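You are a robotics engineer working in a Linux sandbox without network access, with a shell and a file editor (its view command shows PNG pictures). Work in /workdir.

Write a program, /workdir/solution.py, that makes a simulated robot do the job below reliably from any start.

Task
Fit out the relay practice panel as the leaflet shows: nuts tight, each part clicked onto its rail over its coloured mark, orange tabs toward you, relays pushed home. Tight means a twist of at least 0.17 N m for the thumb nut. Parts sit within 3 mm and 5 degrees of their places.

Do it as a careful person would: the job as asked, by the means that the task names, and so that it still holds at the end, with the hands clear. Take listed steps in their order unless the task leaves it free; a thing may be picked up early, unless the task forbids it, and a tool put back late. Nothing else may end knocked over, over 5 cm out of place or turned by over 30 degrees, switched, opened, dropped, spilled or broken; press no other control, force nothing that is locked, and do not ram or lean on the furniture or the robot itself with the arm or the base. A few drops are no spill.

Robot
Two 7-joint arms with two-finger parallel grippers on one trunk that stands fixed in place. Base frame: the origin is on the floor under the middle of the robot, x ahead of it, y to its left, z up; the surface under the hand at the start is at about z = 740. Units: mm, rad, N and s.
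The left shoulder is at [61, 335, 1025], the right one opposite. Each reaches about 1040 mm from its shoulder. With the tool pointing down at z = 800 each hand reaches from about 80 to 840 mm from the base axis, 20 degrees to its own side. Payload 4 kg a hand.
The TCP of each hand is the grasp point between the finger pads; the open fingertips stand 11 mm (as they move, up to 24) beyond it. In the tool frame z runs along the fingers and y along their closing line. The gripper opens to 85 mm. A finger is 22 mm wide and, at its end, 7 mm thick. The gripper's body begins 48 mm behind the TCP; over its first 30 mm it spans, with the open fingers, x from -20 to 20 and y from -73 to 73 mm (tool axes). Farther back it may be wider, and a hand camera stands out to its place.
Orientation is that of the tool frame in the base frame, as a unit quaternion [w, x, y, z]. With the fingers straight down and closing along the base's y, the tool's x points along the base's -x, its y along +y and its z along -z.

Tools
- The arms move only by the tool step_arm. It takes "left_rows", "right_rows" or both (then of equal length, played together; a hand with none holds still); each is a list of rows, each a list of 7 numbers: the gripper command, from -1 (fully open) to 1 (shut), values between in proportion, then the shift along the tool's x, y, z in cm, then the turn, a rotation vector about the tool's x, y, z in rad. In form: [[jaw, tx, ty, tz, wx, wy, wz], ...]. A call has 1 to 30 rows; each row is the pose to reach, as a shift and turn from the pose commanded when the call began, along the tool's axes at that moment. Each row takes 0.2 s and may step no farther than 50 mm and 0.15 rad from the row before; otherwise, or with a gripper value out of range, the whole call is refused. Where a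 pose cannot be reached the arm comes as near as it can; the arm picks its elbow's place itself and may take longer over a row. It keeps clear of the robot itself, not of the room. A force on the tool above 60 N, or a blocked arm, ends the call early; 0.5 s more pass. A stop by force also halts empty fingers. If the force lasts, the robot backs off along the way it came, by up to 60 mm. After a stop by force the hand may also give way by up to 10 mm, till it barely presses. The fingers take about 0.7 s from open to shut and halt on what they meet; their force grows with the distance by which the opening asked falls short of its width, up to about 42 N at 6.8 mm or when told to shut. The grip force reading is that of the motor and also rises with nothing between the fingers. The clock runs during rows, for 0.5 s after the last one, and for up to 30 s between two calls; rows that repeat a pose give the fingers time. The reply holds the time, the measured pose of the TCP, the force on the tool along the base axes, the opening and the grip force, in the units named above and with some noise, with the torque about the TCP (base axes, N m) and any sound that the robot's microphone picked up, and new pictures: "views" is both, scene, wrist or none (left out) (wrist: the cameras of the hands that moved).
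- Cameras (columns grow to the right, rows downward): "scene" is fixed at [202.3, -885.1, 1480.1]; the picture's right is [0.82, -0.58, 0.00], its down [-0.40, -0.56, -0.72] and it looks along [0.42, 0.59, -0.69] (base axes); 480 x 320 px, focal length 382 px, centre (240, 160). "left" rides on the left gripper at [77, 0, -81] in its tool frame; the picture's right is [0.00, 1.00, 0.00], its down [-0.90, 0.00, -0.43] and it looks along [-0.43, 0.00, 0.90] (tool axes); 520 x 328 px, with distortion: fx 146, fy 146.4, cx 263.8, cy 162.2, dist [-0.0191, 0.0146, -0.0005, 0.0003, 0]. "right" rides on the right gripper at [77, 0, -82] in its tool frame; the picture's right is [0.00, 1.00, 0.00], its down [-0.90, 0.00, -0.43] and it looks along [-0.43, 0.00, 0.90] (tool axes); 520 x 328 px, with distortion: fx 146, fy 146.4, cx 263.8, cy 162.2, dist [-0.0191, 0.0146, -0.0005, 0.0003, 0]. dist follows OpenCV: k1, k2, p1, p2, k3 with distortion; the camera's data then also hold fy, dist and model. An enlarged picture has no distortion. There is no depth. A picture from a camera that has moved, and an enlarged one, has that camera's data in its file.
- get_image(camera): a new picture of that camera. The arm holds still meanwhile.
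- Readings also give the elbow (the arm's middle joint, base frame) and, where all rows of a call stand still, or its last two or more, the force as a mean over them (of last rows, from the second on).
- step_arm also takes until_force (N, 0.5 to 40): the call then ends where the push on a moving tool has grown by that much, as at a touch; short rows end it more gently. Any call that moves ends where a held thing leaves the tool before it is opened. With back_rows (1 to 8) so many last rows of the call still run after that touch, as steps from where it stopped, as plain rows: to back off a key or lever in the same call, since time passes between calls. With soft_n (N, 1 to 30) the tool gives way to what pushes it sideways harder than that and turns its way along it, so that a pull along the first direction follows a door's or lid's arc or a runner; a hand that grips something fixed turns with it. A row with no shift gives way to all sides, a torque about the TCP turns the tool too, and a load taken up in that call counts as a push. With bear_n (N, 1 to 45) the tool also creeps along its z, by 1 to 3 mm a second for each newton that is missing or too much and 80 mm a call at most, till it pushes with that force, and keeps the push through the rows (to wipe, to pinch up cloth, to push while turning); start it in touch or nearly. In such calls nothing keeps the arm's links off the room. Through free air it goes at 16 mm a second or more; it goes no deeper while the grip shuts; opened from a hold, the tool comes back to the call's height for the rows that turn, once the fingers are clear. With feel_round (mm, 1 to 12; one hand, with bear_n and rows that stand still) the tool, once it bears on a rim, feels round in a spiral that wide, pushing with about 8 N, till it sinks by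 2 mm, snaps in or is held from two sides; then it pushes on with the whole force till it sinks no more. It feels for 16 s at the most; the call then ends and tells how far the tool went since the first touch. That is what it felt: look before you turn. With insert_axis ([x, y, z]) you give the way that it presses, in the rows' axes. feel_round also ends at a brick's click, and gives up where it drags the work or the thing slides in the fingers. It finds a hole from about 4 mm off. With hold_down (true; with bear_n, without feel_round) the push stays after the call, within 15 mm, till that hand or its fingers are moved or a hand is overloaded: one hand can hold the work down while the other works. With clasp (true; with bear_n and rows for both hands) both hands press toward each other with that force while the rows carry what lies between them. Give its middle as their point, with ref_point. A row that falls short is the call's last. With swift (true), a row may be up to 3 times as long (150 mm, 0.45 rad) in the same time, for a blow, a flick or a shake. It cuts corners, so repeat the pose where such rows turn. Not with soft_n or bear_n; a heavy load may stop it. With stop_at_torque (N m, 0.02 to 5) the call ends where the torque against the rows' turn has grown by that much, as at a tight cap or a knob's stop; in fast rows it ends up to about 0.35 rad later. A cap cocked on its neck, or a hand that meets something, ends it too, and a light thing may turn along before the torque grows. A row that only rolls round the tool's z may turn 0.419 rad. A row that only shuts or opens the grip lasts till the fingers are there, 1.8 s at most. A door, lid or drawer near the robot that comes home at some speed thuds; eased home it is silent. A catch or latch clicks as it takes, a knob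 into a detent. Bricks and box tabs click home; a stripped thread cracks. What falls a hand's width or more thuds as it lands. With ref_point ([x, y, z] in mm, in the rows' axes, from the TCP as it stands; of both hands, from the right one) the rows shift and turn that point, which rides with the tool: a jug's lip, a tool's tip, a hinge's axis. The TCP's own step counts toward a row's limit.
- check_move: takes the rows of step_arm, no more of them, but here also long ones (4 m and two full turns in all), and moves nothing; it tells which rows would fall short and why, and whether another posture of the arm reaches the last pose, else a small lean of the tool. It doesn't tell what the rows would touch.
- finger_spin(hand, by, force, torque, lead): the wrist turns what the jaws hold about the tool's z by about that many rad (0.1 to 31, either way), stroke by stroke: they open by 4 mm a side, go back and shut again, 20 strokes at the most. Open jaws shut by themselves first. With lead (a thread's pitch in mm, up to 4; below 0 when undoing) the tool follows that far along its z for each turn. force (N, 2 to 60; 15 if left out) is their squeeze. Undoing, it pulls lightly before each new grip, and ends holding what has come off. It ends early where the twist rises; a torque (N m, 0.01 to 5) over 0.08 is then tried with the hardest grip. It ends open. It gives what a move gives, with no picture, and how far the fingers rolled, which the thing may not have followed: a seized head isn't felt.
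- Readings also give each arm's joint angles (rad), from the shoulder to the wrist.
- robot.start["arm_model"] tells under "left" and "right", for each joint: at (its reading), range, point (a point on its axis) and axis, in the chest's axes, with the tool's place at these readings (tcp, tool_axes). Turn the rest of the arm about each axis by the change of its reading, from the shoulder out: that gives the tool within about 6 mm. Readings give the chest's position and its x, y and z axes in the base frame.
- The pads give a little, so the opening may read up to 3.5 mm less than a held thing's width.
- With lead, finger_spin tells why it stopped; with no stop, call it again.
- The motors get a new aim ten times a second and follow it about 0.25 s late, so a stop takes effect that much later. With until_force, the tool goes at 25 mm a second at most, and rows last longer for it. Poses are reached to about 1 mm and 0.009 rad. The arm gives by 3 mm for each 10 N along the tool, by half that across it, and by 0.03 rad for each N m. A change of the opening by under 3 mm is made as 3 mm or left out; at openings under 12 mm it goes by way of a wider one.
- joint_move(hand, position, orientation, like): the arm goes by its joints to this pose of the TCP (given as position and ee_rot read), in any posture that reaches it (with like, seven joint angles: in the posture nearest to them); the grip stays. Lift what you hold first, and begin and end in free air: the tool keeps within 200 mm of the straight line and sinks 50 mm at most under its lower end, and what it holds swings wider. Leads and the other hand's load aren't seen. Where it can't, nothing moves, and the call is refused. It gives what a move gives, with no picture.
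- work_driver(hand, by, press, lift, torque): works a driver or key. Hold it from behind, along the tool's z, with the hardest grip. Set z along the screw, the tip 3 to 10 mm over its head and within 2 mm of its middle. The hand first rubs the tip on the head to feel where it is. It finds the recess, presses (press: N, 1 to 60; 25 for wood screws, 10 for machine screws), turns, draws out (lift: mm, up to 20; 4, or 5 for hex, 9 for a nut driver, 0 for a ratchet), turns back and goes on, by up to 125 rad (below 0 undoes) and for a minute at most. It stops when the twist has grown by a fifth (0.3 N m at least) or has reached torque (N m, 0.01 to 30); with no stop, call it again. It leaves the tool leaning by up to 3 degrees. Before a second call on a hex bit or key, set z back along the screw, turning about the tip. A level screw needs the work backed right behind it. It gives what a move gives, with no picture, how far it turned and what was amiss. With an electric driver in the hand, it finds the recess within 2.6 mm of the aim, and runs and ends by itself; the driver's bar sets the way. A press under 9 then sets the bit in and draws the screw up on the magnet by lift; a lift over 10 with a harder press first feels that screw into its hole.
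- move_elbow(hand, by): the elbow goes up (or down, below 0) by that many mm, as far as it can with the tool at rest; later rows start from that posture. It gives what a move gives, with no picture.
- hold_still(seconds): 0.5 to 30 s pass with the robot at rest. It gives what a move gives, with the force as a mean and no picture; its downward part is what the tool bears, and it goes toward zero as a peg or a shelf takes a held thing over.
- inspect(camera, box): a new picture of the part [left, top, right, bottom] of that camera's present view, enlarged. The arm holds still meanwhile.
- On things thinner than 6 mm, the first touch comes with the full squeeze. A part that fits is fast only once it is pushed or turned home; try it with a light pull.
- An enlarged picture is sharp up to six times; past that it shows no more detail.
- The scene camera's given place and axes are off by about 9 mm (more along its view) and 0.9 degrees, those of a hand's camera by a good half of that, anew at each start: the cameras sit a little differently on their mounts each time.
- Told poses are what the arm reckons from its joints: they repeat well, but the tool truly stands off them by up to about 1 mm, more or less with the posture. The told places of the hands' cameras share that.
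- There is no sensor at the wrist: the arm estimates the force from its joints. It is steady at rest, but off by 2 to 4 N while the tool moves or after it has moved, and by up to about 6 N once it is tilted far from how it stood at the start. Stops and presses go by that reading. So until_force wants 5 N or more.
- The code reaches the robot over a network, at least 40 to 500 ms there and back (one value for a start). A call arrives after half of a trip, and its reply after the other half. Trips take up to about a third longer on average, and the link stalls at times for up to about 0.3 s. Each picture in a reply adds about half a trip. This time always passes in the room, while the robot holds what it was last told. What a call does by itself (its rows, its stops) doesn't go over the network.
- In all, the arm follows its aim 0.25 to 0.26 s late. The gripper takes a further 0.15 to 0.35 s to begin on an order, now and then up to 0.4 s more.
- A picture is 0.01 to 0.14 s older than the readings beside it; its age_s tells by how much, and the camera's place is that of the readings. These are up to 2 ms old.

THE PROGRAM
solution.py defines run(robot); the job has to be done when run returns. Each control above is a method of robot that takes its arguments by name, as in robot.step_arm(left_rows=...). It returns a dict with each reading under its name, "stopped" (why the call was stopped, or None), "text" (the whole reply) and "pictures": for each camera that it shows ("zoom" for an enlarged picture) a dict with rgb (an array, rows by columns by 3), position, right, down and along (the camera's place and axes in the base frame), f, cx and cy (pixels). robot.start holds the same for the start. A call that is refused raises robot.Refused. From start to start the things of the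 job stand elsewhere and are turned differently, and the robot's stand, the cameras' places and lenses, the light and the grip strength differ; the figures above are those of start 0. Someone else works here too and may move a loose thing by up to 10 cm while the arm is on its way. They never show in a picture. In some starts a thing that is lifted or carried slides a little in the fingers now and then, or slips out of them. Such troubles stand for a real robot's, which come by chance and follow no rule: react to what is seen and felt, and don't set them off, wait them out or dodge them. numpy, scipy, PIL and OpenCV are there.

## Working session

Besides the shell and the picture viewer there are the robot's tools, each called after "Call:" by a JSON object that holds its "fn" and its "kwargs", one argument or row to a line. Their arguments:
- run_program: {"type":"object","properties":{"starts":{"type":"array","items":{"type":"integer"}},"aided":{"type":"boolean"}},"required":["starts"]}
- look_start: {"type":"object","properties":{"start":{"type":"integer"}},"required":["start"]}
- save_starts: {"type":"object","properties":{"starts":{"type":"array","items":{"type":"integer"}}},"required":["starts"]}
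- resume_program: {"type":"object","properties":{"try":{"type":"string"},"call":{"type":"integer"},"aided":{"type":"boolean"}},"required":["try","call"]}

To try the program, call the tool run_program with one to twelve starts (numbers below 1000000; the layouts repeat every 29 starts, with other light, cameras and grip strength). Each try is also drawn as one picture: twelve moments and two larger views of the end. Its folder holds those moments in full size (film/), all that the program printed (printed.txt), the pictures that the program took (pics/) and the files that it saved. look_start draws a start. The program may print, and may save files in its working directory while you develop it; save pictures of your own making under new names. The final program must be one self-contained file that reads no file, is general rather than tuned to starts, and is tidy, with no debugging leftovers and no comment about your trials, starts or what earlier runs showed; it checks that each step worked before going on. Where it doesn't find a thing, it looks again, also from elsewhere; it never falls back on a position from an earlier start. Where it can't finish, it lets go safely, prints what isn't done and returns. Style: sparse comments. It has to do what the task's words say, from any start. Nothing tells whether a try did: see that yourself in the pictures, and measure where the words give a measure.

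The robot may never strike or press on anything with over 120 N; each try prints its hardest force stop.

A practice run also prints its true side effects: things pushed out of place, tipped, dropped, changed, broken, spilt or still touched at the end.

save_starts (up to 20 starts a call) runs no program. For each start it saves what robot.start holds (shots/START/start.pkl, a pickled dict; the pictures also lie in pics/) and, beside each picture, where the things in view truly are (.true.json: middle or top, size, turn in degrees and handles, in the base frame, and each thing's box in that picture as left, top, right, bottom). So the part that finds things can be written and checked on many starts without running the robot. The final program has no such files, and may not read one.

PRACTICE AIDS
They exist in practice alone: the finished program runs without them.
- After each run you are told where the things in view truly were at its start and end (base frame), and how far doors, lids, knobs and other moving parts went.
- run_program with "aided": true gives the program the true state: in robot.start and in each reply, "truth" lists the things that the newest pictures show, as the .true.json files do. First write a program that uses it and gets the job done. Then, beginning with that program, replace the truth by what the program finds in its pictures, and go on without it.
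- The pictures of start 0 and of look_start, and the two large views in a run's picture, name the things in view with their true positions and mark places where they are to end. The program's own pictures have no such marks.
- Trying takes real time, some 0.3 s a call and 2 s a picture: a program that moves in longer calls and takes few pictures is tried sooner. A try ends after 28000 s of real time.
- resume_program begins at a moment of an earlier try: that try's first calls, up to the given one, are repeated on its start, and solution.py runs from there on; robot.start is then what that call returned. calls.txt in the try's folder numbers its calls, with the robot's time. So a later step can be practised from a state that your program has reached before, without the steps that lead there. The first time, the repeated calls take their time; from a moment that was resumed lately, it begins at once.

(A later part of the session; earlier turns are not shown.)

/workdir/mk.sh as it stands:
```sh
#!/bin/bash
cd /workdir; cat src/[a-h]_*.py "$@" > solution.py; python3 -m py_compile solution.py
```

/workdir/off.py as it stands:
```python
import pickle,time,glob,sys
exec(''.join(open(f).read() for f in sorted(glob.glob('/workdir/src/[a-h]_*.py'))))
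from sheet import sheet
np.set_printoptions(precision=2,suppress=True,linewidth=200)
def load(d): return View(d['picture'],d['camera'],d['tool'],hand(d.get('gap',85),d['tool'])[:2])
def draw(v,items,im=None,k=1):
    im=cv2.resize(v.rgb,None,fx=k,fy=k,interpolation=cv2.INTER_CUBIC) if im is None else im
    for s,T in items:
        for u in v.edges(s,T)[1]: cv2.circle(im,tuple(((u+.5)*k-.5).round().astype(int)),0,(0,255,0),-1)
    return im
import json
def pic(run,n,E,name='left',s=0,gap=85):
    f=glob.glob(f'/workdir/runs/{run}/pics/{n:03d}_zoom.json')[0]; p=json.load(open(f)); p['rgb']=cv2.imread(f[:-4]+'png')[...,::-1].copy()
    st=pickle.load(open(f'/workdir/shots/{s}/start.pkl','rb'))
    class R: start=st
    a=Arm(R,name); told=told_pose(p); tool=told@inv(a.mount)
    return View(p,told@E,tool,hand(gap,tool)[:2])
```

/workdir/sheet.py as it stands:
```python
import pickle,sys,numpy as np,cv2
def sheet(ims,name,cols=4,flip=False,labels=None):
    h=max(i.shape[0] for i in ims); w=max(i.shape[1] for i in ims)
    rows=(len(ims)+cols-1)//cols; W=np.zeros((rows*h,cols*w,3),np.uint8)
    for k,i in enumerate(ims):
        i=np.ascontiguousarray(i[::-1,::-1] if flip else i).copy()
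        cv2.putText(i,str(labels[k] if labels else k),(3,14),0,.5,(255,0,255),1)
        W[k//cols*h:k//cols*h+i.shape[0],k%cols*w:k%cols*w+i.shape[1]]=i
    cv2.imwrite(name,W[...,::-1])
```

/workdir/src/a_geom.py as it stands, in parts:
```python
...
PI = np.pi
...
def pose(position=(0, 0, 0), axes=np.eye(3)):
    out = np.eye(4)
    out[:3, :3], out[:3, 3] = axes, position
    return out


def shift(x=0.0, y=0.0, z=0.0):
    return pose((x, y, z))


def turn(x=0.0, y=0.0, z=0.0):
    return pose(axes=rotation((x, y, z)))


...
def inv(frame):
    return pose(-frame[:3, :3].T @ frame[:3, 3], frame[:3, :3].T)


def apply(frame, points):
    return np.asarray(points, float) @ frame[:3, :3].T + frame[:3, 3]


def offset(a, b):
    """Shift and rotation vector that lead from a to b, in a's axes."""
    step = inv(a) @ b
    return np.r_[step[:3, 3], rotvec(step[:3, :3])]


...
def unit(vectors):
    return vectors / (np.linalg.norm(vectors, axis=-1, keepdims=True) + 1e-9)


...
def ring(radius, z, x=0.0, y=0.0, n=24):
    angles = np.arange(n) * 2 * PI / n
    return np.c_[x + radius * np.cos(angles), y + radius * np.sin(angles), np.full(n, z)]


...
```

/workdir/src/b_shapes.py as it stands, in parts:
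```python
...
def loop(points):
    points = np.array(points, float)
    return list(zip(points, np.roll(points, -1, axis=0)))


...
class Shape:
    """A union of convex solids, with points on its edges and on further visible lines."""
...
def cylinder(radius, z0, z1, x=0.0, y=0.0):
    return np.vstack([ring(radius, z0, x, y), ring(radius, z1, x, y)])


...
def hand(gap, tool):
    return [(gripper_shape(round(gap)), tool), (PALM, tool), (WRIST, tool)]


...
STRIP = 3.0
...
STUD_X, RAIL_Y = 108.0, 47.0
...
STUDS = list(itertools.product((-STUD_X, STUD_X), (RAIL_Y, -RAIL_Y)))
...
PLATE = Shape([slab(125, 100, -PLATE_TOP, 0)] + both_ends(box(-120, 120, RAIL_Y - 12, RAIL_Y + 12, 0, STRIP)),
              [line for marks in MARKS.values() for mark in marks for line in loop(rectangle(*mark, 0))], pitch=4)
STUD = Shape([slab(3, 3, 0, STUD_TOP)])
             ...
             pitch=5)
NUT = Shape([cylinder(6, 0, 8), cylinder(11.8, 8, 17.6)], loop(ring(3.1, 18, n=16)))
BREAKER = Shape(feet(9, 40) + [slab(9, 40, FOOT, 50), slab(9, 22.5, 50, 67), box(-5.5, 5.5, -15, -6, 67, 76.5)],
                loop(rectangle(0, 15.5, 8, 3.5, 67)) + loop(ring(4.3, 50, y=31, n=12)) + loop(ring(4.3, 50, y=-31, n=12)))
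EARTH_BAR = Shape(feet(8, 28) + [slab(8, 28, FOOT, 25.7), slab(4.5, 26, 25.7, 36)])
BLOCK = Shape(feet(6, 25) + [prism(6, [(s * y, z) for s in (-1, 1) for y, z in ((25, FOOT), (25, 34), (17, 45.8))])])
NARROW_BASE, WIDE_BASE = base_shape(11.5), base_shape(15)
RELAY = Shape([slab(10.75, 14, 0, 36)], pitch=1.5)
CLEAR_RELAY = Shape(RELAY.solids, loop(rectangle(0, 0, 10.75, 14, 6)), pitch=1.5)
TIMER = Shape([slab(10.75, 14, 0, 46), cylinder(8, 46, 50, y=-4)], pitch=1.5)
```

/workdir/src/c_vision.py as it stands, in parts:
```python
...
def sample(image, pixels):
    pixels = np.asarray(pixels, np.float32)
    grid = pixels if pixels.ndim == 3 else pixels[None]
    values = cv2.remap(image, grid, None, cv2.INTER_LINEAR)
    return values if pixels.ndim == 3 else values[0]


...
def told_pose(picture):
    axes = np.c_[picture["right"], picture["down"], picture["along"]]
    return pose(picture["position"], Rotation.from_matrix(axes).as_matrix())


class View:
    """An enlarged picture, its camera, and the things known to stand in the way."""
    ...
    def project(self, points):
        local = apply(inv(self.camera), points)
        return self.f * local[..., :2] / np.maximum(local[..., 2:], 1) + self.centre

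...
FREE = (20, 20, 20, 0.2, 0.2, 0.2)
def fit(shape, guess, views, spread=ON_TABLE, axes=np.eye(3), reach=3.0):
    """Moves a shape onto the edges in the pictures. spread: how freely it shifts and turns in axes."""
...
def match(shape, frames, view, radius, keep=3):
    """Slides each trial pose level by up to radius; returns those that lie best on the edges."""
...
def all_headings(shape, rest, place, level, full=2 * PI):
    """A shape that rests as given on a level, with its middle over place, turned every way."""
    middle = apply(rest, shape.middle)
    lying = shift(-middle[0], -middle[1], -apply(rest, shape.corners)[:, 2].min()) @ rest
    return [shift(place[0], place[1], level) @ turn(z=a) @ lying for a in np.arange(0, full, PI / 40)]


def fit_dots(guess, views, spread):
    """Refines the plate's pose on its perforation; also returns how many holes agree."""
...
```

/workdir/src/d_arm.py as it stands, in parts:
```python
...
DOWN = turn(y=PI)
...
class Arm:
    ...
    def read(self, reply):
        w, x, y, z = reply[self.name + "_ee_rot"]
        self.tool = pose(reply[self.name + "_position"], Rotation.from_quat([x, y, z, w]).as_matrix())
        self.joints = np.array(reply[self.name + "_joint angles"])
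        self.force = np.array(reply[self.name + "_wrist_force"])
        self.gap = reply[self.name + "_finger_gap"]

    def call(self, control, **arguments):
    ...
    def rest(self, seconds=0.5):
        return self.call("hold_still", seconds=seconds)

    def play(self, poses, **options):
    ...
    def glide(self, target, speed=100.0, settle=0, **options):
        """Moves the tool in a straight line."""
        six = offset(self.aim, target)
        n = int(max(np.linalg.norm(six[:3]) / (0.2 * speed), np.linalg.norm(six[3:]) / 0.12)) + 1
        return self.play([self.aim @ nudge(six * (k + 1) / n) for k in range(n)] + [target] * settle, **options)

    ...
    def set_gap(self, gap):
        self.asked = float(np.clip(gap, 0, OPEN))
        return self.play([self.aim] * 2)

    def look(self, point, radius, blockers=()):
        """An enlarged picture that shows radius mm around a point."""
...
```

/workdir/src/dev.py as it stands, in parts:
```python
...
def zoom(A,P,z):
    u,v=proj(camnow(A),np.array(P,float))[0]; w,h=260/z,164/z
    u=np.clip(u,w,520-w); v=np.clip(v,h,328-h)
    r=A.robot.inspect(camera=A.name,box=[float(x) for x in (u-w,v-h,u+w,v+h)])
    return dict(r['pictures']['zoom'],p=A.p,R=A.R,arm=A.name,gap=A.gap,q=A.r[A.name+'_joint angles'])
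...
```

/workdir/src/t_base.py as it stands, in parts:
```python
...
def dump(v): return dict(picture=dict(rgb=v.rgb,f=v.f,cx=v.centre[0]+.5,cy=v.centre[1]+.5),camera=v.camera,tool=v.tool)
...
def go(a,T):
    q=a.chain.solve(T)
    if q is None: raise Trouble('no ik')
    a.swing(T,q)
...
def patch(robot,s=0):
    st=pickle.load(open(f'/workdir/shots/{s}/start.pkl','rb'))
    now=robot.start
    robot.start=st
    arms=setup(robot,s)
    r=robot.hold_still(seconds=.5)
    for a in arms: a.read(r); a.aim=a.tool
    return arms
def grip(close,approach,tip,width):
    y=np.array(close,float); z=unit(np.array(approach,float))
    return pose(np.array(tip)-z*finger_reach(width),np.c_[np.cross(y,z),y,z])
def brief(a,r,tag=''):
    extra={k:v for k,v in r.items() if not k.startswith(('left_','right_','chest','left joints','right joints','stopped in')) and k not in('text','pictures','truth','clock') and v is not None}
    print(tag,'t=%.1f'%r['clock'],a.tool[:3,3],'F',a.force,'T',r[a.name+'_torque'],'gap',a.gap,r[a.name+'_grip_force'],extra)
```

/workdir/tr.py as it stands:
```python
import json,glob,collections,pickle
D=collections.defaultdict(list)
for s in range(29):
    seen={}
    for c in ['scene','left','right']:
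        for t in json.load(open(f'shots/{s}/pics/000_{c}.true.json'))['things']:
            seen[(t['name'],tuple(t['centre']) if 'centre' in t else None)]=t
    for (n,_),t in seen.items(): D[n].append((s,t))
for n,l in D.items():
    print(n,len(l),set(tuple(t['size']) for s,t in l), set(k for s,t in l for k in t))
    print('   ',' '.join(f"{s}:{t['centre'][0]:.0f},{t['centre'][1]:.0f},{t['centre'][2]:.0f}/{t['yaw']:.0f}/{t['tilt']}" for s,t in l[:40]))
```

```bash
cd /workdir && cat > g10.py <<'EOF'
exec(open('off.py').read())
cal=pickle.load(open('runs/cal0.pkl','rb'))
D=pickle.load(open('runs/007_start0/parts.pkl','rb'))
vs=[View(p,told_pose(p)@cal[p['arm']],pose(p['p'],p['R']),hand(85,pose(p['p'],p['R']))[:2]) for p in D]
UP=[np.eye(4)]; SIDE=[turn(y=PI/2),turn(y=-PI/2)]
ims=[];out={}
for name,P,S,rests in (('block',[471,-297,746],BLOCK,SIDE),('nb',[443,-403,751],NARROW_BASE,SIDE),('wb',[493,-503,754],WIDE_BASE,UP),('r1',[735,-335,750],TIMER,SIDE),('r2',[680,-455,750],RELAY,SIDE),('r3',[480,-600,750],CLEAR_RELAY,SIDE),('e',[691,349,748],EARTH_BAR,SIDE),('b',[664,266,778],BREAKER,UP),('n',[479,271,749],NUT,UP)):
    my=[v for v in vs if np.linalg.norm(v.project(np.array(P))-v.size/2)<50 and np.linalg.norm(v.camera[:3,3]-P)<300]
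    v=my[0]
    res=[fit(S,T,my) for r in rests for T in match(S,all_headings(S,r,P,740),v,30)]
    T,sc=max(res,key=lambda r:r[1]); T2,sc2=fit(S,T,my,FREE,reach=1.5)
    print(name,len(my),apply(T,S.middle),np.round([r[1] for r in res],2),'free',offset(T,T2)*(1,1,1,57,57,57),'%.2f'%sc2)
    out[name]=(T,[dict(picture=dict(rgb=v.rgb,f=v.f,cx=v.centre[0]+.5,cy=v.centre[1]+.5),camera=v.camera,tool=v.tool) for v in my])
    for v in (my+my)[:4]:
        im=draw(v,[(S,T)]); c=v.project(apply(T,S.middle)).astype(int)[0]; c=np.clip(c,165,355); ims.append(im[:,c-165:c+165])
sheet(ims[:16],'v/a.png',4); sheet(ims[16:],'v/b.png',4)
pickle.dump(out,open('runs/parts0.pkl','wb'))
EOF
python3 g10.py
```

```text
block 4 [ 471.29 -297.15  746.  ] [0.76 0.38 0.18 0.76 0.38 0.21] free [-0.07 -0.03 -0.   -0.01  0.14 -0.2 ] 0.76
nb 4 [ 443.49 -402.98  751.5 ] [0.55 0.15 0.09 0.58 0.15 0.05] free [-0.7   0.02  0.03  0.    0.21  0.14] 0.64
wb 4 [ 493.57 -503.82  754.4 ] [0.5  0.53 0.15] free [-0.15 -0.02  0.16 -0.04  0.47 -0.01] 0.53
r1 3 [ 736.05 -338.27  750.75] [0.7  0.67 0.25 0.71 0.69 0.27] free [ 0.02 -0.05 -0.01  0.08 -0.26  0.29] 0.71
r2 3 [ 668.5  -452.71  750.75] [0.54 0.55 0.28 0.54 0.55 0.28] free [ 0.97  0.15  0.12 -0.25 -0.49  0.39] 0.58
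r3 4 [ 500.89 -607.78  750.75] [0.46 0.44 0.25 0.46 0.44 0.25] free [ 0.85  0.05  0.33  0.27 -2.14  0.1 ] 0.51
e 3 [690.65 349.17 748.  ] [0.6  0.34 0.06 0.6  0.34 0.06] free [ 0.07  0.06 -0.08 -0.06  0.65  0.02] 0.61
b 3 [663.97 265.76 778.25] [0.47 0.43 0.15] free [-0.12 -0.27  0.62 -0.28 -0.09 -0.28] 0.52
n 4 [479.23 270.9  748.8 ] [0.48 0.48 0.48] free [-0.39 -0.07 -0.13 -0.35  1.53  0.57] 0.48
```

View /workdir/v/a.png

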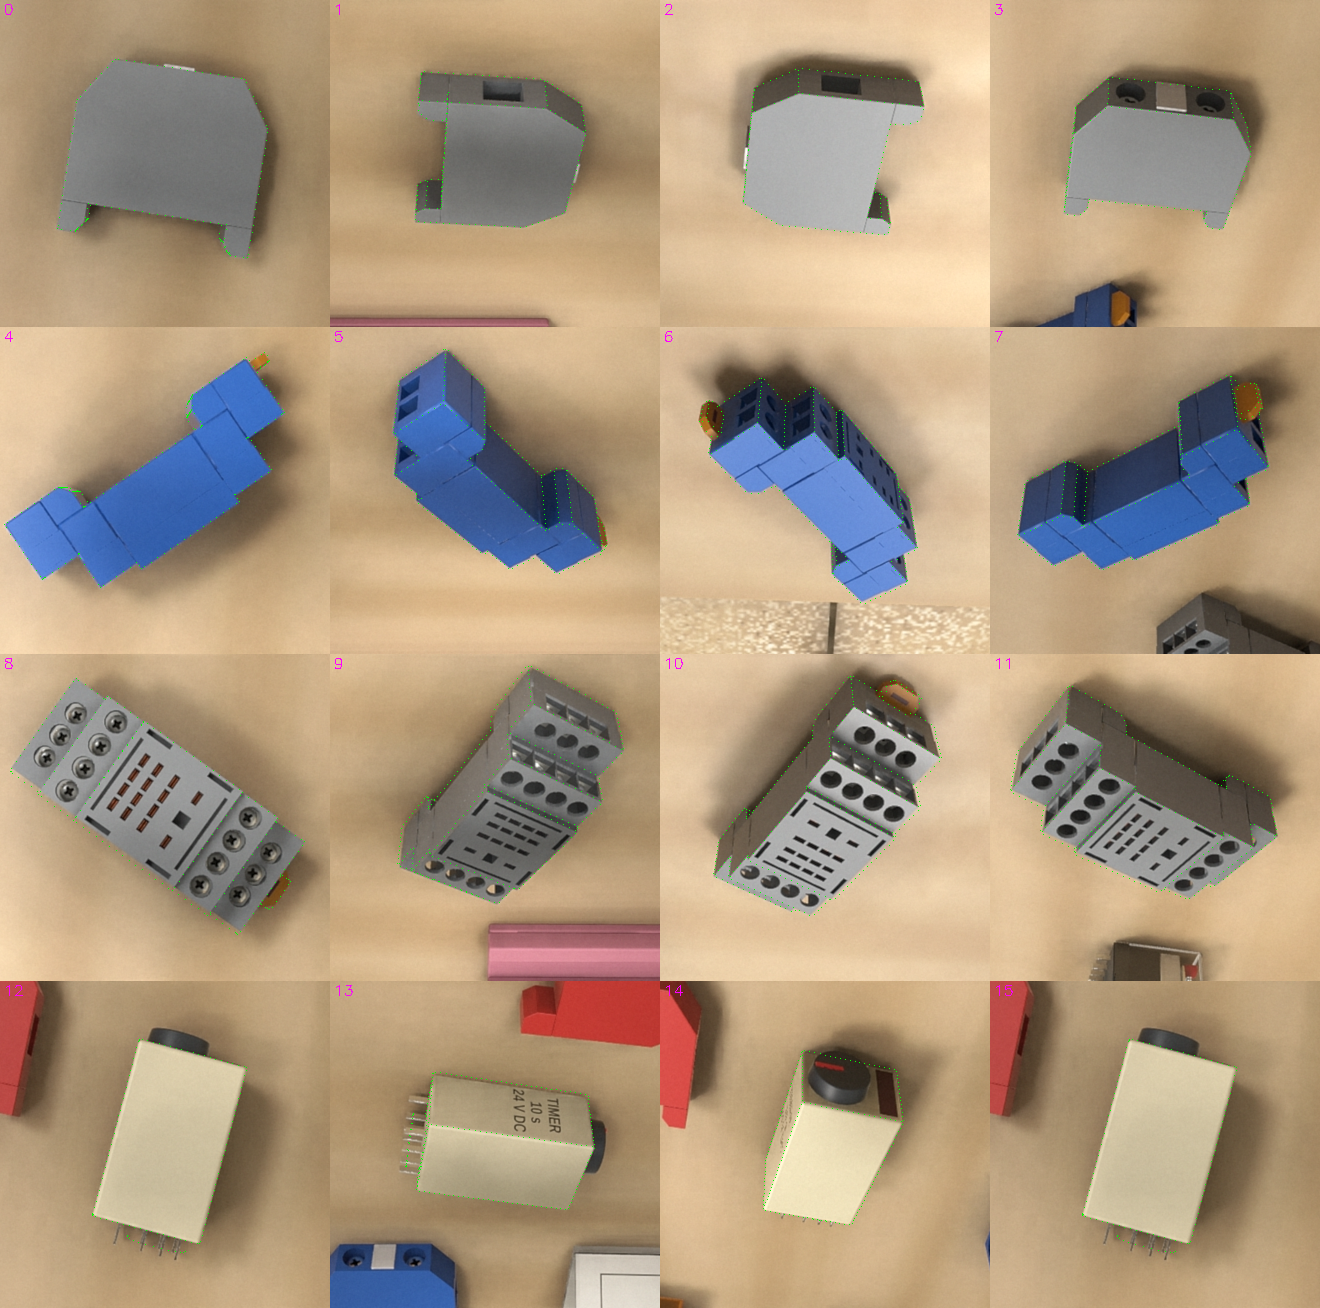

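View /workdir/v/b.png

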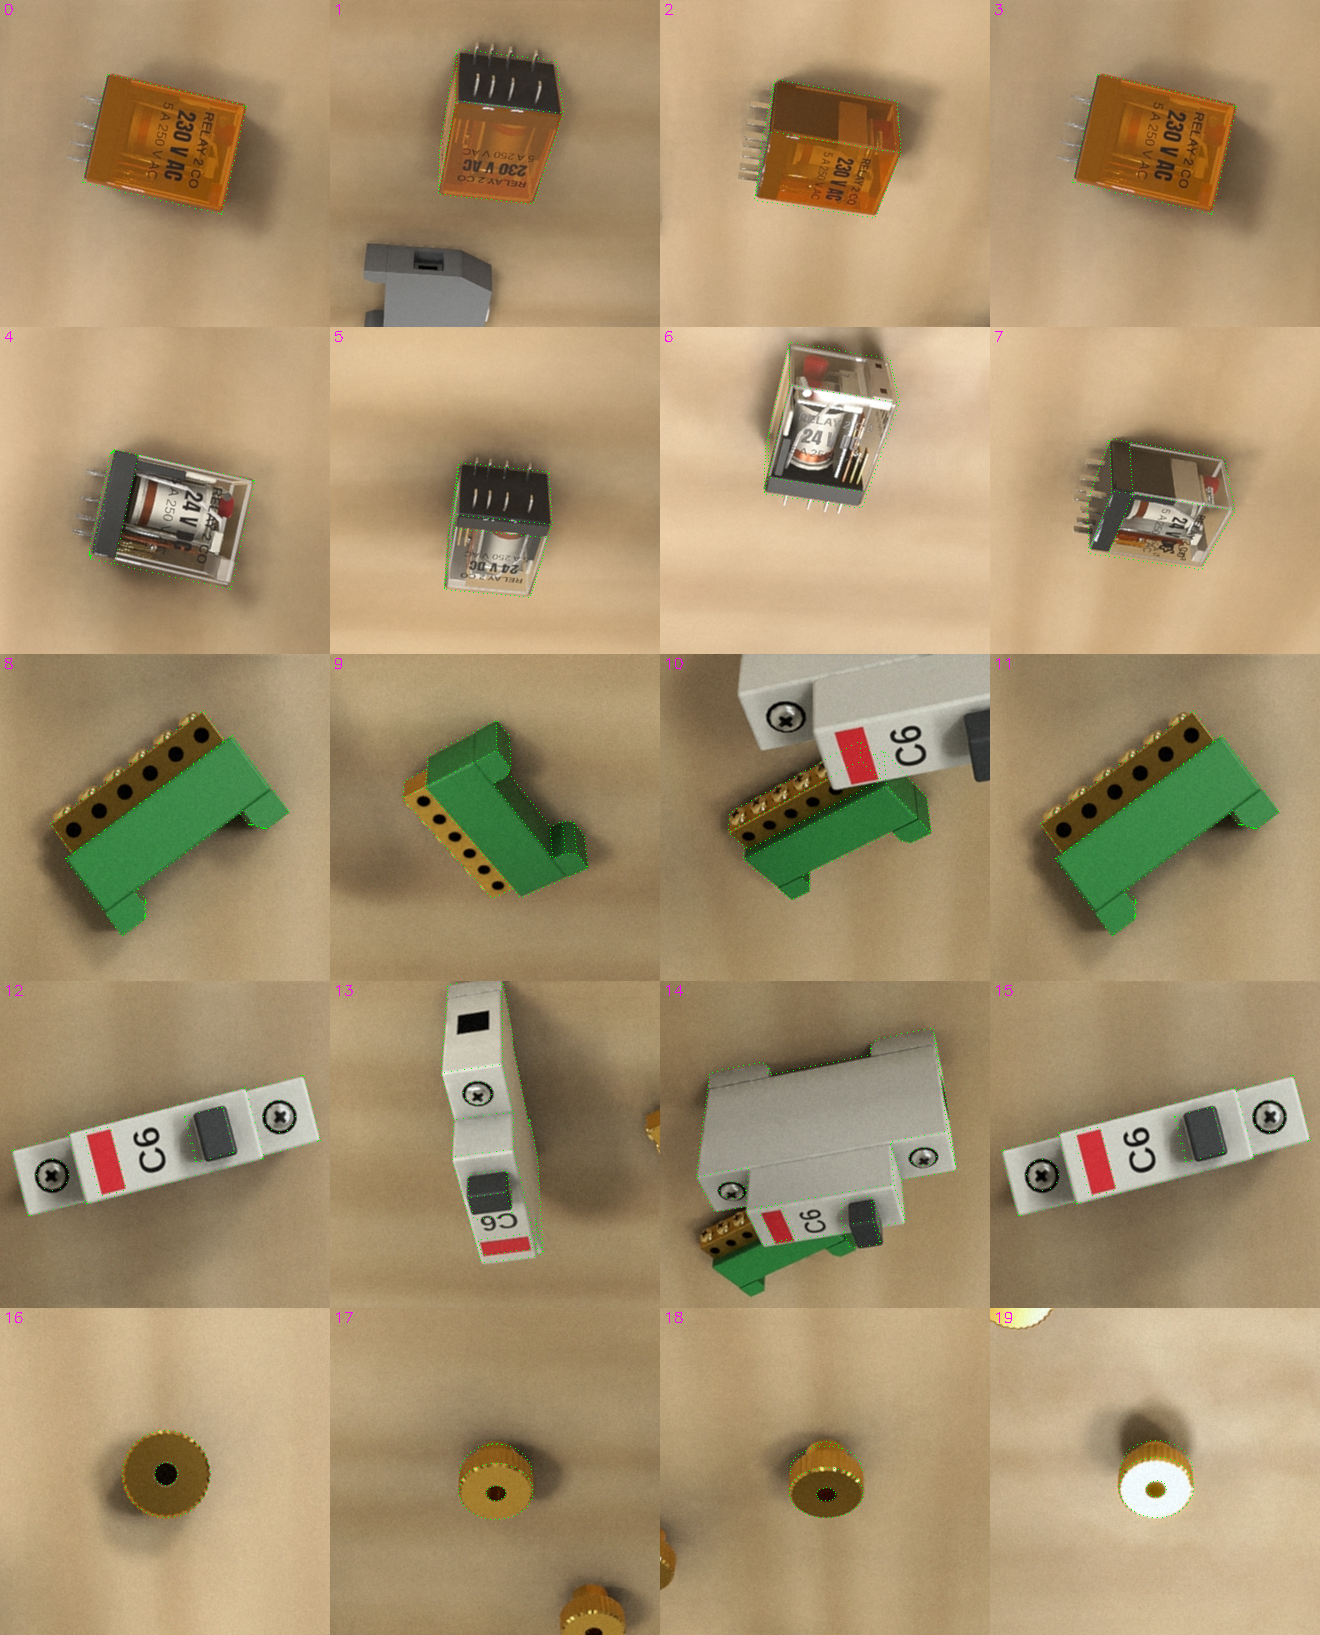

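```bash
cd /workdir
cat > src/t_e2.py <<'EOF'
def run(robot):
    L,R=patch(robot)
    P=L.plate
    T=shift(479,271,740)@turn(z=1.5)
    G=grip((0,1,0),(0,0,-1),(0,0,8.5),24)
    L.asked=45
    go(L,shift(z=70)@T@G); L.set_gap(45)
    vs=[L.look(apply(T,(0,0,9)),30)]
    T,sc=fit(NUT,T,vs,(20,20,.01,1e-4,1e-4,1e-4)); print('nut',T[:3,3],sc); draw(vs[0],[(NUT,T)])
    r=L.glide(T@G,60); brief(L,r,'down')
    r=L.set_gap(0); brief(L,r,'shut')
    r=L.glide(shift(z=80)@L.aim); 
    goal=P@shift(-STUD_X,RAIL_Y,0)@turn(z=1.5)
    r=L.glide(shift(z=60)@goal@G,150); r=L.glide(shift(z=26)@goal@G,60,settle=2); brief(L,r,'over')
    H=L.tool@inv(G)
    vs=[L.look(apply(H,(0,0,0)),25)]
    H2,sc=fit(NUT,H,vs,(20,20,20,1e-4,1e-4,1e-4)); print('held',offset(H,H2)*(1,1,1,57,57,57),sc)
    for v in vs: draw(v,[(NUT,H2)]+[(STUD,P@shift(*s)) for s in STUDS])
    v=L.look(apply(H,(0,0,-20)),70); P2,k=fit_dots(P,[v],FREE); print('plate',offset(P,P2)*(1,1,1,57,57,57),k)
    goal=P2@inv(P)@goal
    G=inv(H2)@vs[0].tool
    r=L.glide(shift(z=23)@goal@G,30,settle=2)
    r=L.glide(shift(z=2)@goal@G,8,until_force=5); brief(L,r,'touch'); print(offset(goal,L.tool@inv(G)))
    r=L.rest(); brief(L,r)
    draw(L.look(apply(goal,(0,0,15)),25))
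    for k in range(6):
        t=time.time()
        r=L.call('finger_spin',hand='left',by=31,lead=1.0,torque=0.25); brief(L,r,'spin');  print(offset(goal,L.tool@inv(G)),time.time()-t)
        draw(L.look(apply(goal,(0,0,15)),25))
        if r['stopped'] or k==3: break
    L.aim=L.tool
    r=L.set_gap(45); r=L.glide(shift(z=70)@L.aim)
EOF
./mk.sh src/t_base.py src/t_e2.py
```

```text
(no output)
```

Call:
{"fn": "resume_program", "kwargs": {
  "try": "009_start0",
  "call": 37,
  "aided": true
}}

```text
start 0: the program ran to its end; ended at 103 s after 19 calls; force stops 0; side effects: none; picture: runs/010_start0/film.png
truly, at the start (base frame, mm): perforated plate middle [524.0, -74.0, 760.0], turned 12.0 degrees; mounting rail middle [597.0, 98.0, 760.0], turned -2.0 degrees; mounting rail middle [600.0, 167.0, 760.0], turned -2.0 degrees; thumb nut middle [516.0, 390.0, 749.0], turned 127.0 degrees; thumb nut middle [548.0, 307.0, 749.0], turned 28.0 degrees; thumb nut middle [699.0, 19.0, 749.0], turned -180.0 degrees; thumb nut middle [479.0, 271.0, 749.0], turned 16.0 degrees; wide black relay base middle [746.0, -584.0, 754.0], turned -25.0 degrees; narrow black relay base middle [743.0, -59.0, 751.0], turned -164.0 degrees; grey relay base middle [493.0, -503.0, 754.0], turned 59.0 degrees; blue relay base middle [443.0, -403.0, 751.0], turned 127.0 degrees; circuit breaker middle [664.0, 266.0, 778.0], turned -80.0 degrees; earth bar middle [691.0, 349.0, 748.0], turned -58.0 degrees; grey terminal block middle [471.0, -297.0, 746.0], turned 85.0 degrees; blue terminal block middle [823.0, -378.0, 746.0], turned -180.0 degrees; red terminal block middle [673.0, -307.0, 746.0], turned 82.0 degrees
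truly, at the end (base frame, mm): perforated plate middle [524.0, -74.0, 760.0], turned 12.0 degrees; mounting rail middle [535.0, -120.0, 767.0], turned 12.0 degrees; mounting rail middle [515.0, -27.0, 767.0], turned 12.0 degrees; thumb nut middle [516.0, 390.0, 749.0], turned 127.0 degrees; thumb nut middle [548.0, 307.0, 749.0], turned 28.0 degrees; thumb nut middle [699.0, 19.0, 749.0], turned -180.0 degrees; thumb nut middle [408.0, -88.0, 769.0], turned 133.0 degrees; wide black relay base middle [746.0, -584.0, 754.0], turned -25.0 degrees; narrow black relay base middle [743.0, -59.0, 751.0], turned -164.0 degrees; grey relay base middle [493.0, -503.0, 754.0], turned 59.0 degrees; blue relay base middle [443.0, -403.0, 751.0], turned 127.0 degrees; circuit breaker middle [664.0, 266.0, 778.0], turned -80.0 degrees; earth bar middle [691.0, 349.0, 748.0], turned -58.0 degrees; grey terminal block middle [471.0, -297.0, 746.0], turned 85.0 degrees; blue terminal block middle [823.0, -378.0, 746.0], turned -180.0 degrees; red terminal block middle [673.0, -307.0, 746.0], turned 82.0 degrees
nut [479.07 270.68 740.  ] 0.4621393036008337
down t=62.4 [478.9 270.7 772.3] F [ 0.1 -0.6  1.5] T [0.28, -0.17, 0.11] gap 44.9 0.0 {}
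shut t=64.2 [478.9 270.8 772.5] F [ 0.  -0.5  1.6] T [0.29, -0.14, 0.1] gap 22.3 41.8 {}
over t=70.6 [408.3 -50.  819. ] F [ 0.3 -0.3  0.8] T [0.2, 0.02, -0.07] gap 22.3 41.8 {}
held [ 4.5   0.09 -4.31  0.    0.   -0.  ] 0.6123095344304621
plate [-0.16 -0.12  0.03 -0.03 -0.03 -0.03] 192
touch t=75.5 [409.  -54.8 812.4] F [ 1.3 -0.4  0.5] T [0.15, 0.23, 0.02] gap 22.3 42.1 {'stopped': "stopped in row 9 (left hand): the force on the tool changed by as much as was asked; the commanded pose now lies on the row's line, as far along as the tool got"}
[-0.62  0.14 15.09 -0.    0.    0.  ]
 t=76.8 [409.  -54.9 812.4] F [ 1.2 -0.3  0.1] T [0.13, 0.21, 0.02] gap 22.3 41.6 {}
spin t=99.3 [410.1 -54.5 809.9] F [0.6 0.8 0.6] T [0.0, 0.02, 0.0] gap 0.0 33.8 {'stopped': 'the grip shut on nothing', 'fingers rolled': 2.967, 'strokes': 2}
[-0.38 -0.22 12.61  0.   -0.    0.17] 15.423047065734863
```

View /workdir/runs/010_start0/sheet.png

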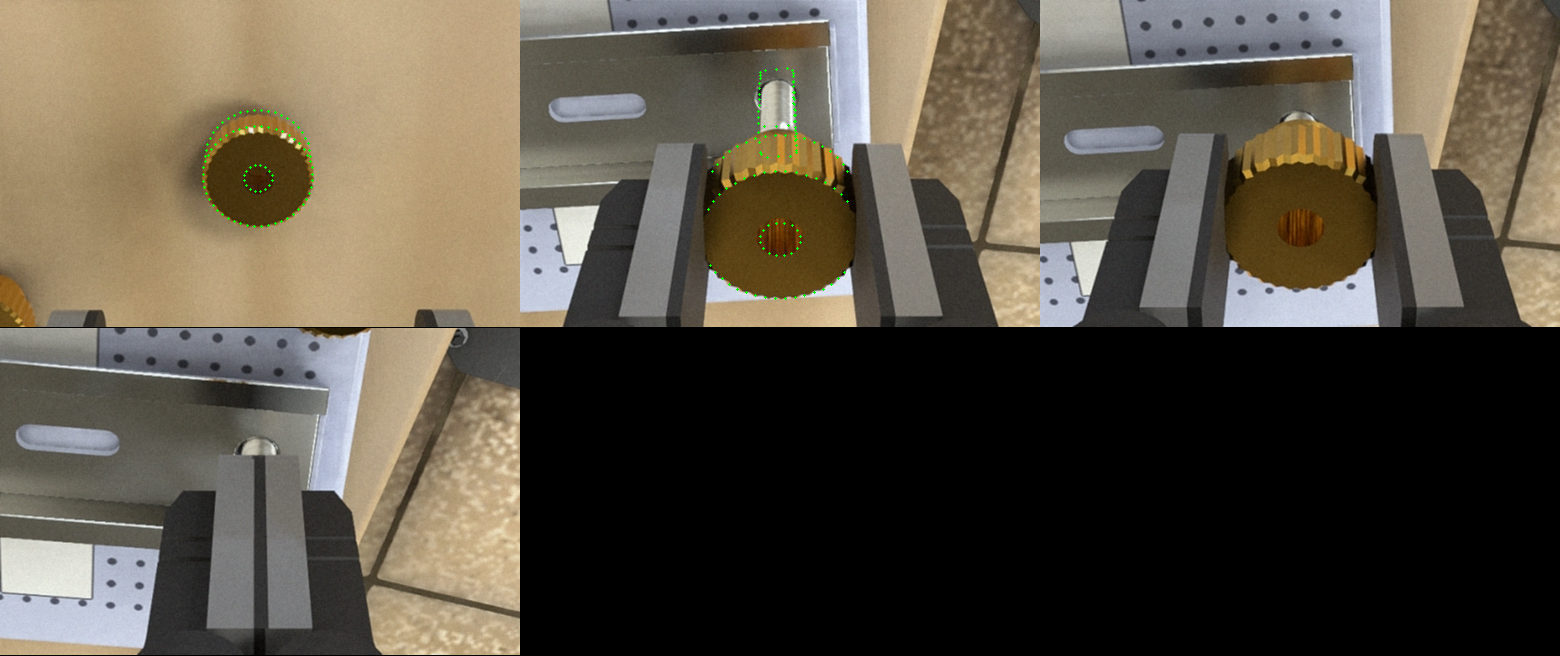

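```bash
cd /workdir && ls runs/010_start0/pics/*zoom.png && cat > g11.py <<'EOF'
exec(open('off.py').read())
cal=pickle.load(open('runs/cal0.pkl','rb'))
ns=sorted(int(f[-12:-9]) for f in glob.glob('runs/010_start0/pics/*zoom.png'))[-5:]
v=pic('010_start0',ns[1],cal['left'],gap=23)
# orthorectify top plane and the mid plane
H=v.tool@shift(z=32.4)@DOWN
xs=np.arange(-160,161)/10
ims=[]
for z in (18,10,8):
    pts=np.dstack(np.broadcast_arrays(xs[:,None],xs[None],float(z)))
    im=sample(v.rgb,v.project(apply(H,pts))).copy()
    for r in (3.5,11,12): cv2.circle(im,(160,160),int(r*10),(0,255,0),1)
    ims.append(im)
T,vs=pickle.load(open('runs/parts0.pkl','rb'))['n']
for d in vs[2:3]:
    v=load(d); e=unit(v.camera[:3,0]*(1,1,0))
    im=sample(v.rgb,v.project(T[:3,3]+xs[None,:,None]*e+(9+xs*1.3)[:,None,None]*np.array([0,0,1]))).copy(); ims.append(im)
sheet(ims,'v/a.png',4)
EOF
python3 g11.py
```

```text
runs/010_start0/pics/052_zoom.png
runs/010_start0/pics/060_zoom.png
runs/010_start0/pics/061_zoom.png
runs/010_start0/pics/066_zoom.png
runs/010_start0/pics/069_zoom.png
```

View /workdir/v/a.png

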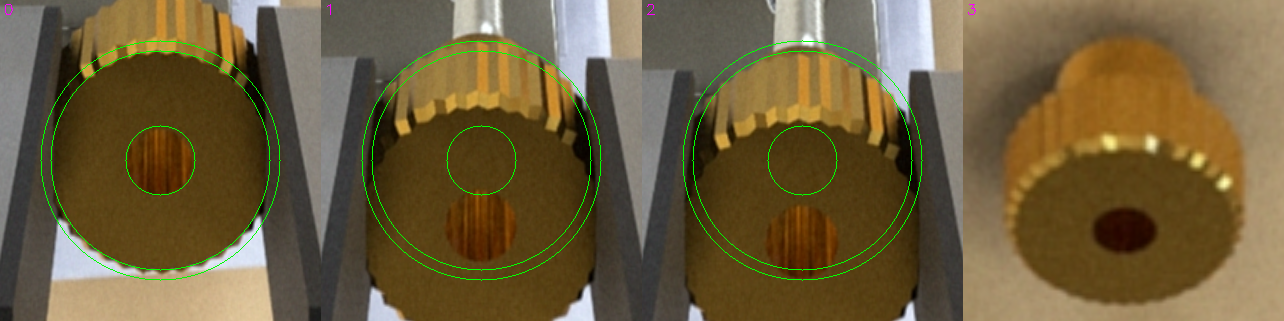

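```bash
cd /workdir && python3 - <<'EOF'
import re
p='src/b_shapes.py'; s=open(p).read()
s=s.replace("NUT = Shape([cylinder(6, 0, 8), cylinder(11.8, 8, 17.6)], loop(ring(3.1, 18, n=16)))","NUT = Shape([cylinder(7, 0, 8.6), np.vstack([ring(11.7, 8.6), ring(11.15, 18)])], loop(ring(3.3, 18, n=16)))")
open(p,'w').write(s)
p='src/t_e2.py'; s=open(p).read()
s=s.replace("(20,20,20,1e-4,1e-4,1e-4)","(20,20,.05,1e-4,1e-4,1e-4)")
open(p,'w').write(s)
EOF
./mk.sh src/t_base.py src/t_e2.py
```

```text
(no output)
```

Call:
{"fn": "resume_program", "kwargs": {
  "try": "009_start0",
  "call": 37
}}

```text
start 0: the program ran to its end; ended at 265 s after 23 calls; force stops 0; side effects: none; picture: runs/011_start0/film.png
truly, at the start (base frame, mm): perforated plate middle [524.0, -74.0, 760.0], turned 12.0 degrees; mounting rail middle [597.0, 98.0, 760.0], turned -2.0 degrees; mounting rail middle [600.0, 167.0, 760.0], turned -2.0 degrees; thumb nut middle [516.0, 390.0, 749.0], turned 127.0 degrees; thumb nut middle [548.0, 307.0, 749.0], turned 28.0 degrees; thumb nut middle [699.0, 19.0, 749.0], turned -180.0 degrees; thumb nut middle [479.0, 271.0, 749.0], turned 16.0 degrees; wide black relay base middle [746.0, -584.0, 754.0], turned -25.0 degrees; narrow black relay base middle [743.0, -59.0, 751.0], turned -164.0 degrees; grey relay base middle [493.0, -503.0, 754.0], turned 59.0 degrees; blue relay base middle [443.0, -403.0, 751.0], turned 127.0 degrees; circuit breaker middle [664.0, 266.0, 778.0], turned -80.0 degrees; earth bar middle [691.0, 349.0, 748.0], turned -58.0 degrees; grey terminal block middle [471.0, -297.0, 746.0], turned 85.0 degrees; blue terminal block middle [823.0, -378.0, 746.0], turned -180.0 degrees; red terminal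 block middle [673.0, -307.0, 746.0], turned 82.0 degrees
truly, at the end (base frame, mm): perforated plate middle [523.0, -73.0, 760.0], turned 12.0 degrees; mounting rail middle [533.0, -120.0, 767.0], turned 12.0 degrees; mounting rail middle [514.0, -27.0, 767.0], turned 12.0 degrees; thumb nut middle [516.0, 390.0, 749.0], turned 127.0 degrees; thumb nut middle [548.0, 307.0, 749.0], turned 28.0 degrees; thumb nut middle [699.0, 19.0, 749.0], turned -180.0 degrees; thumb nut middle [408.0, -49.0, 773.0], turned 16.0 degrees; wide black relay base middle [746.0, -584.0, 754.0], turned -25.0 degrees; narrow black relay base middle [743.0, -59.0, 751.0], turned -164.0 degrees; grey relay base middle [493.0, -503.0, 754.0], turned 59.0 degrees; blue relay base middle [443.0, -403.0, 751.0], turned 127.0 degrees; circuit breaker middle [664.0, 266.0, 778.0], turned -80.0 degrees; earth bar middle [691.0, 349.0, 748.0], turned -58.0 degrees; grey terminal block middle [471.0, -297.0, 746.0], turned 85.0 degrees; blue terminal block middle [823.0, -378.0, 746.0], turned -180.0 degrees; red terminal block middle [673.0, -307.0, 746.0], turned 82.0 degrees
nut [479.28 271.21 740.  ] 0.647036333116814
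down t=62.4 [479.3 271.1 772.3] F [-0.4 -0.7  1.3] T [0.26, -0.22, 0.1] gap 44.9 0.0 {}
shut t=64.2 [479.3 271.2 772.5] F [-0.3 -0.6  1.4] T [0.27, -0.2, 0.09] gap 22.1 41.4 {}
over t=70.6 [408.3 -50.2 819.3] F [ 0.6 -0.8  1.7] T [0.27, 0.03, -0.06] gap 22.1 41.8 {}
held [-0.03 -0.06 -0.    0.   -0.   -0.  ] 0.6029839784619229
plate [-0.15 -0.09  0.05 -0.04 -0.04 -0.03] 191
touch t=76.2 [408.2 -50.2 802.9] F [1.5 0.7 1.1] T [0.08, 0.24, -0.08] gap 22.1 42.1 {'stopped': "stopped in row 12 (left hand): the force on the tool changed by as much as was asked; the commanded pose now lies on the row's line, as far along as the tool got"}
[-0.37  0.33  9.78  0.   -0.    0.  ]
 t=77.5 [408.2 -50.2 802.9] F [1.6 0.5 0.6] T [0.06, 0.24, -0.05] gap 22.1 41.6 {}
spin t=139.7 [408.5 -49.9 801.3] F [ 0.5 -0.9 -0.5] T [0.22, 0.08, 0.01] gap 34.3 0.0 {'fingers rolled': 15.533, 'strokes': 6}
[ 0.22  0.42  8.18  0.    0.01 -2.97] 59.31597113609314
spin t=212.0 [407.7 -49.  798.9] F [-1.   0.4  0.9] T [0.17, -0.14, -0.06] gap 34.3 0.1 {'fingers rolled': 15.708, 'strokes': 6}
[ 1.5   0.91  5.78  0.01  0.   -2.97] 65.9038815498352
spin t=261.2 [407.4 -49.2 798.3] F [ 0.7 -1.4  0.3] T [0.34, 0.12, -0.09] gap 34.3 0.1 {'stopped': 'the twist at the wrist rose to the torque asked for', 'fingers rolled': 6.51, 'strokes': 5}
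[ 0.81  1.02  5.18  0.   -0.   -0.23] 50.09066104888916
```

```bash
cd /workdir
python3 tr.py | head -4 | cut -c1-1400; ls v | head -50
```

```text
perforated plate 29 {(250.0, 200.0, 40.0)} {'centre', 'size', 'yaw', 'tilt', 'foot_top_z', 'box', 'name'}
    0:524,-74,760/12/0 1:574,-39,760/-89/0 2:572,91,760/83/0 3:505,-6,760/-94/0 4:480,90,760/-90/0 5:478,-25,760/-89/0 6:630,-101,760/-87/0 7:584,78,760/98/0 8:447,-76,760/-178/0 9:430,74,760/-169/0 10:530,90,760/-90/0 11:599,-7,760/-10/0 12:485,32,760/-91/0 13:606,34,760/3/0 14:471,-6,760/-68/0 15:619,74,760/-178/0 16:580,51,760/-99/0 17:508,56,760/-91/0 18:477,99,760/-89/0 19:474,89,760/-92/0 20:669,-40,760/89/0 21:533,-4,760/84/0 22:562,-71,760/-91/0 23:583,-100,760/-92/0 24:506,-106,760/-89/0 25:444,16,760/-164/0 26:361,52,760/92/0 27:516,-56,760/-26/0 28:561,-34,760/-92/0
mounting rail 58 {(236.0, 35.0, 8.0)} {'centre', 'size', 'yaw', 'tilt', 'foot_top_z', 'box', 'name'}
    0:597,98,760/-2/0 0:600,167,760/-2/0 1:603,152,760/-7/0 1:611,222,760/-7/0 2:525,290,760/0/0 2:525,360,760/0/0 3:492,203,760/-9/0 3:503,272,760/-9/0 4:498,300,760/2/0 4:496,370,760/2/0 5:478,179,760/-12/0 5:493,247,760/-12/0 6:635,91,760/-2/0 6:637,161,760/-2/0 7:539,298,760/6/0 7:531,367,760/6/0 8:471,114,760/21/0 8:445,179,760/21/0 9:417,250,760/-2/0 9:420,320,760/-2/0 10:556,271,760/4/0 10:551,341,760/4/0 11:561,205,760/5/0 11:556,274,760/5/0 12:532,253,760/10/0 12:520,322,760/10/0 13:579,245,760/-3/0 13:583,315,760/-3/0 14:468,212,760/0/0 14:468,282,760/0/0 15:592,245,760/4/0 15:587,315,760/4/0 16:575,240,760/0/0 16:575,310,760/0/0 17:458,256,760/1/0 17:457,326,760/1/0 18:488,298,760/13/0 18:473,366,760/13/0 19:471,272,760/-2/0 19:474,342,760/-2/0
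a.png
b.png
c.png
s0.png
scenes.pngException ignored on flushing sys.stdout:
BrokenPipeError: [Errno 32] Broken pipe
```

```bash
cd /workdir && tail -4 runs/011_start0/calls.txt && cat > src/t_e3.py <<'EOF'
def run(robot):
    L,R=patch(robot)
    P=L.plate
    def plate():
        nonlocal P
        v=L.look(L.tool[:3,3]*(1,1,0)+(0,0,760),90); P2,_=fit(PLATE,P,[v],reach=5); P2,k=fit_dots(P2,[v],FREE); print('   plate',offset(L.plate,P2)*(1,1,1,57,57,57),k); P=P2
    L.asked=45; plate()
    G=grip((0,1,0),(0,0,-1),(0,0,9),24)
    goal=P@shift(-STUD_X,RAIL_Y,4)@turn(z=1.5)
    L.glide(shift(z=20)@goal@G);L.glide(goal@G,40); r=L.set_gap(0); brief(L,r)
    for k in range(8):
        r=L.glide(L.aim@turn(z=0.04),settle=3); print(k,r['left_torque'],L.force,[l for l in r['text'].split('\n') if not l.startswith(('left','right','chest','clock'))])
    r=L.set_gap(45); brief(L,r); L.glide(shift(z=70)@L.aim); plate()
    G=grip((0,1,0),(0,0,-1),(0,0,-1),35)
    goal=P@shift(0,RAIL_Y,STRIP)@turn(z=PI)
    L.glide(shift(z=60)@goal@G); L.set_gap(50); L.glide(goal@G,40); r=L.set_gap(0); brief(L,r)
    A=inv(P)@L.aim
    for k in range(4):
        r=L.play([shift(y=-3*(k*3+j+1))@P@turn(z=-.07*(k*3+j+1))@A for j in range(3)]); brief(L,r,'turn')
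    r=L.set_gap(50); L.glide(shift(z=70)@L.aim)
EOF
./mk.sh src/t_base.py src/t_e3.py
```

```text
57 261.2 s finger_spin
58 261.5 s inspect
59 263.1 s step_arm
60 264.7 s step_arm
```

Call:
{"fn": "resume_program", "kwargs": {
  "try": "011_start0",
  "call": 60
}}

```text
start 0: the program ran to its end; ended at 308 s after 26 calls; force stops 0; side effects: none; picture: runs/012_start0/film.png
truly, at the start (base frame, mm): perforated plate middle [524.0, -74.0, 760.0], turned 12.0 degrees; mounting rail middle [597.0, 98.0, 760.0], turned -2.0 degrees; mounting rail middle [600.0, 167.0, 760.0], turned -2.0 degrees; thumb nut middle [516.0, 390.0, 749.0], turned 127.0 degrees; thumb nut middle [548.0, 307.0, 749.0], turned 28.0 degrees; thumb nut middle [699.0, 19.0, 749.0], turned -180.0 degrees; thumb nut middle [479.0, 271.0, 749.0], turned 16.0 degrees; wide black relay base middle [746.0, -584.0, 754.0], turned -25.0 degrees; narrow black relay base middle [743.0, -59.0, 751.0], turned -164.0 degrees; grey relay base middle [493.0, -503.0, 754.0], turned 59.0 degrees; blue relay base middle [443.0, -403.0, 751.0], turned 127.0 degrees; circuit breaker middle [664.0, 266.0, 778.0], turned -80.0 degrees; earth bar middle [691.0, 349.0, 748.0], turned -58.0 degrees; grey terminal block middle [471.0, -297.0, 746.0], turned 85.0 degrees; blue terminal block middle [823.0, -378.0, 746.0], turned -180.0 degrees; red terminal block middle [673.0, -307.0, 746.0], turned 82.0 degrees
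truly, at the end (base frame, mm): perforated plate middle [525.0, -109.0, 760.0], turned -35.0 degrees; mounting rail middle [499.0, -149.0, 767.0], turned -35.0 degrees; mounting rail middle [552.0, -71.0, 767.0], turned -35.0 degrees; thumb nut middle [516.0, 390.0, 749.0], turned 127.0 degrees; thumb nut middle [548.0, 307.0, 749.0], turned 28.0 degrees; thumb nut middle [699.0, 19.0, 749.0], turned -180.0 degrees; thumb nut middle [464.0, -9.0, 773.0], turned -33.0 degrees; wide black relay base middle [746.0, -584.0, 754.0], turned -25.0 degrees; narrow black relay base middle [743.0, -59.0, 751.0], turned -164.0 degrees; grey relay base middle [493.0, -503.0, 754.0], turned 59.0 degrees; blue relay base middle [443.0, -403.0, 751.0], turned 127.0 degrees; circuit breaker middle [664.0, 266.0, 778.0], turned -80.0 degrees; earth bar middle [691.0, 349.0, 748.0], turned -58.0 degrees; grey terminal block middle [471.0, -297.0, 746.0], turned 85.0 degrees; blue terminal block middle [823.0, -378.0, 746.0], turned -180.0 degrees; red terminal block middle [673.0, -307.0, 746.0], turned 82.0 degrees
   plate [-0.21  0.15  0.24 -0.07 -0.01 -0.07] 308
 t=272.0 [408.5 -50.  798.1] F [ 0.5 -0.9  0. ] T [0.37, 0.09, -0.37] gap 23.5 41.9 {}
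0 [0.32, 0.06, -0.13] [ 0.6 -0.8  0.1] []
1 [0.31, 0.15, -0.17] [ 1.1 -0.8 -0.2] []
2 [0.15, -0.06, -0.29] [-0.2  0.2  0.5] []
3 [0.24, -0.04, -0.29] [-0.1 -0.8 -0.2] []
4 [0.17, 0.22, -0.19] [ 0.8 -0.7  0.3] []
5 [0.15, 0.21, -0.13] [-0.7 -0.4  1.9] []
6 [0.23, 0.34, -0.06] [-0.1  0.1  2.5] []
7 [0.19, 0.1, -0.02] [-0.9  0.5  2.9] []
 t=286.4 [408.4 -49.8 798.1] F [-0.6 -0.4  1.4] T [0.14, -0.04, -0.19] gap 45.1 0.1 {}
   plate [ 0.06  0.29  0.28 -0.08  0.01 -0.17] 281
 t=298.7 [514.4 -27.  785.9] F [ 0.6  1.9 -0.5] T [0.25, -0.08, -0.16] gap 34.8 41.4 {}
turn t=300.1 [524.3 -35.5 785.8] F [-0.4  0.  -1.2] T [0.29, -0.18, 0.25] gap 35.3 41.4 {}
turn t=301.6 [534.7 -45.1 785.8] F [2.8 0.8 0.2] T [0.09, 0.36, 0.26] gap 35.3 41.3 {}
turn t=303.0 [543.2 -57.8 786. ] F [-1.8  0.3  1.5] T [-0.1, 0.01, 0.17] gap 35.3 41.6 {}
turn t=304.4 [552.5 -70.4 786.1] F [-0.3  3.3  1.1] T [-0.03, 0.21, 0.17] gap 35.3 42.1 {}
```

```bash
cd /workdir
cat > g12.py <<'EOF'
exec(open('off.py').read())
ims=[];lab=[]
for s in (0,2,7,8,9,11,13,14,15,20,21,25,26,27,6):
    st=pickle.load(open(f'shots/{s}/start.pkl','rb')); p=st['pictures']['scene']; v=View(p,told_pose(p),np.eye(4),[])
    tr=json.load(open(f'shots/{s}/pics/000_scene.true.json'))['things'][0]
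    xs=np.arange(950,150,-3.); ys=np.arange(420,-480,-3.)
    im=sample(v.rgb,v.project(np.dstack(np.broadcast_arrays(xs[:,None],ys[None],750.)))).copy()
    c=tr['centre']; cv2.circle(im,(int((420-c[1])/3),int((950-c[0])/3)),53,(0,255,0),1)
    ims.append(im); lab.append(s)
sheet(ims,'v/a.png',5,labels=lab)
EOF
python3 g12.py
```

```text
(no output)
```

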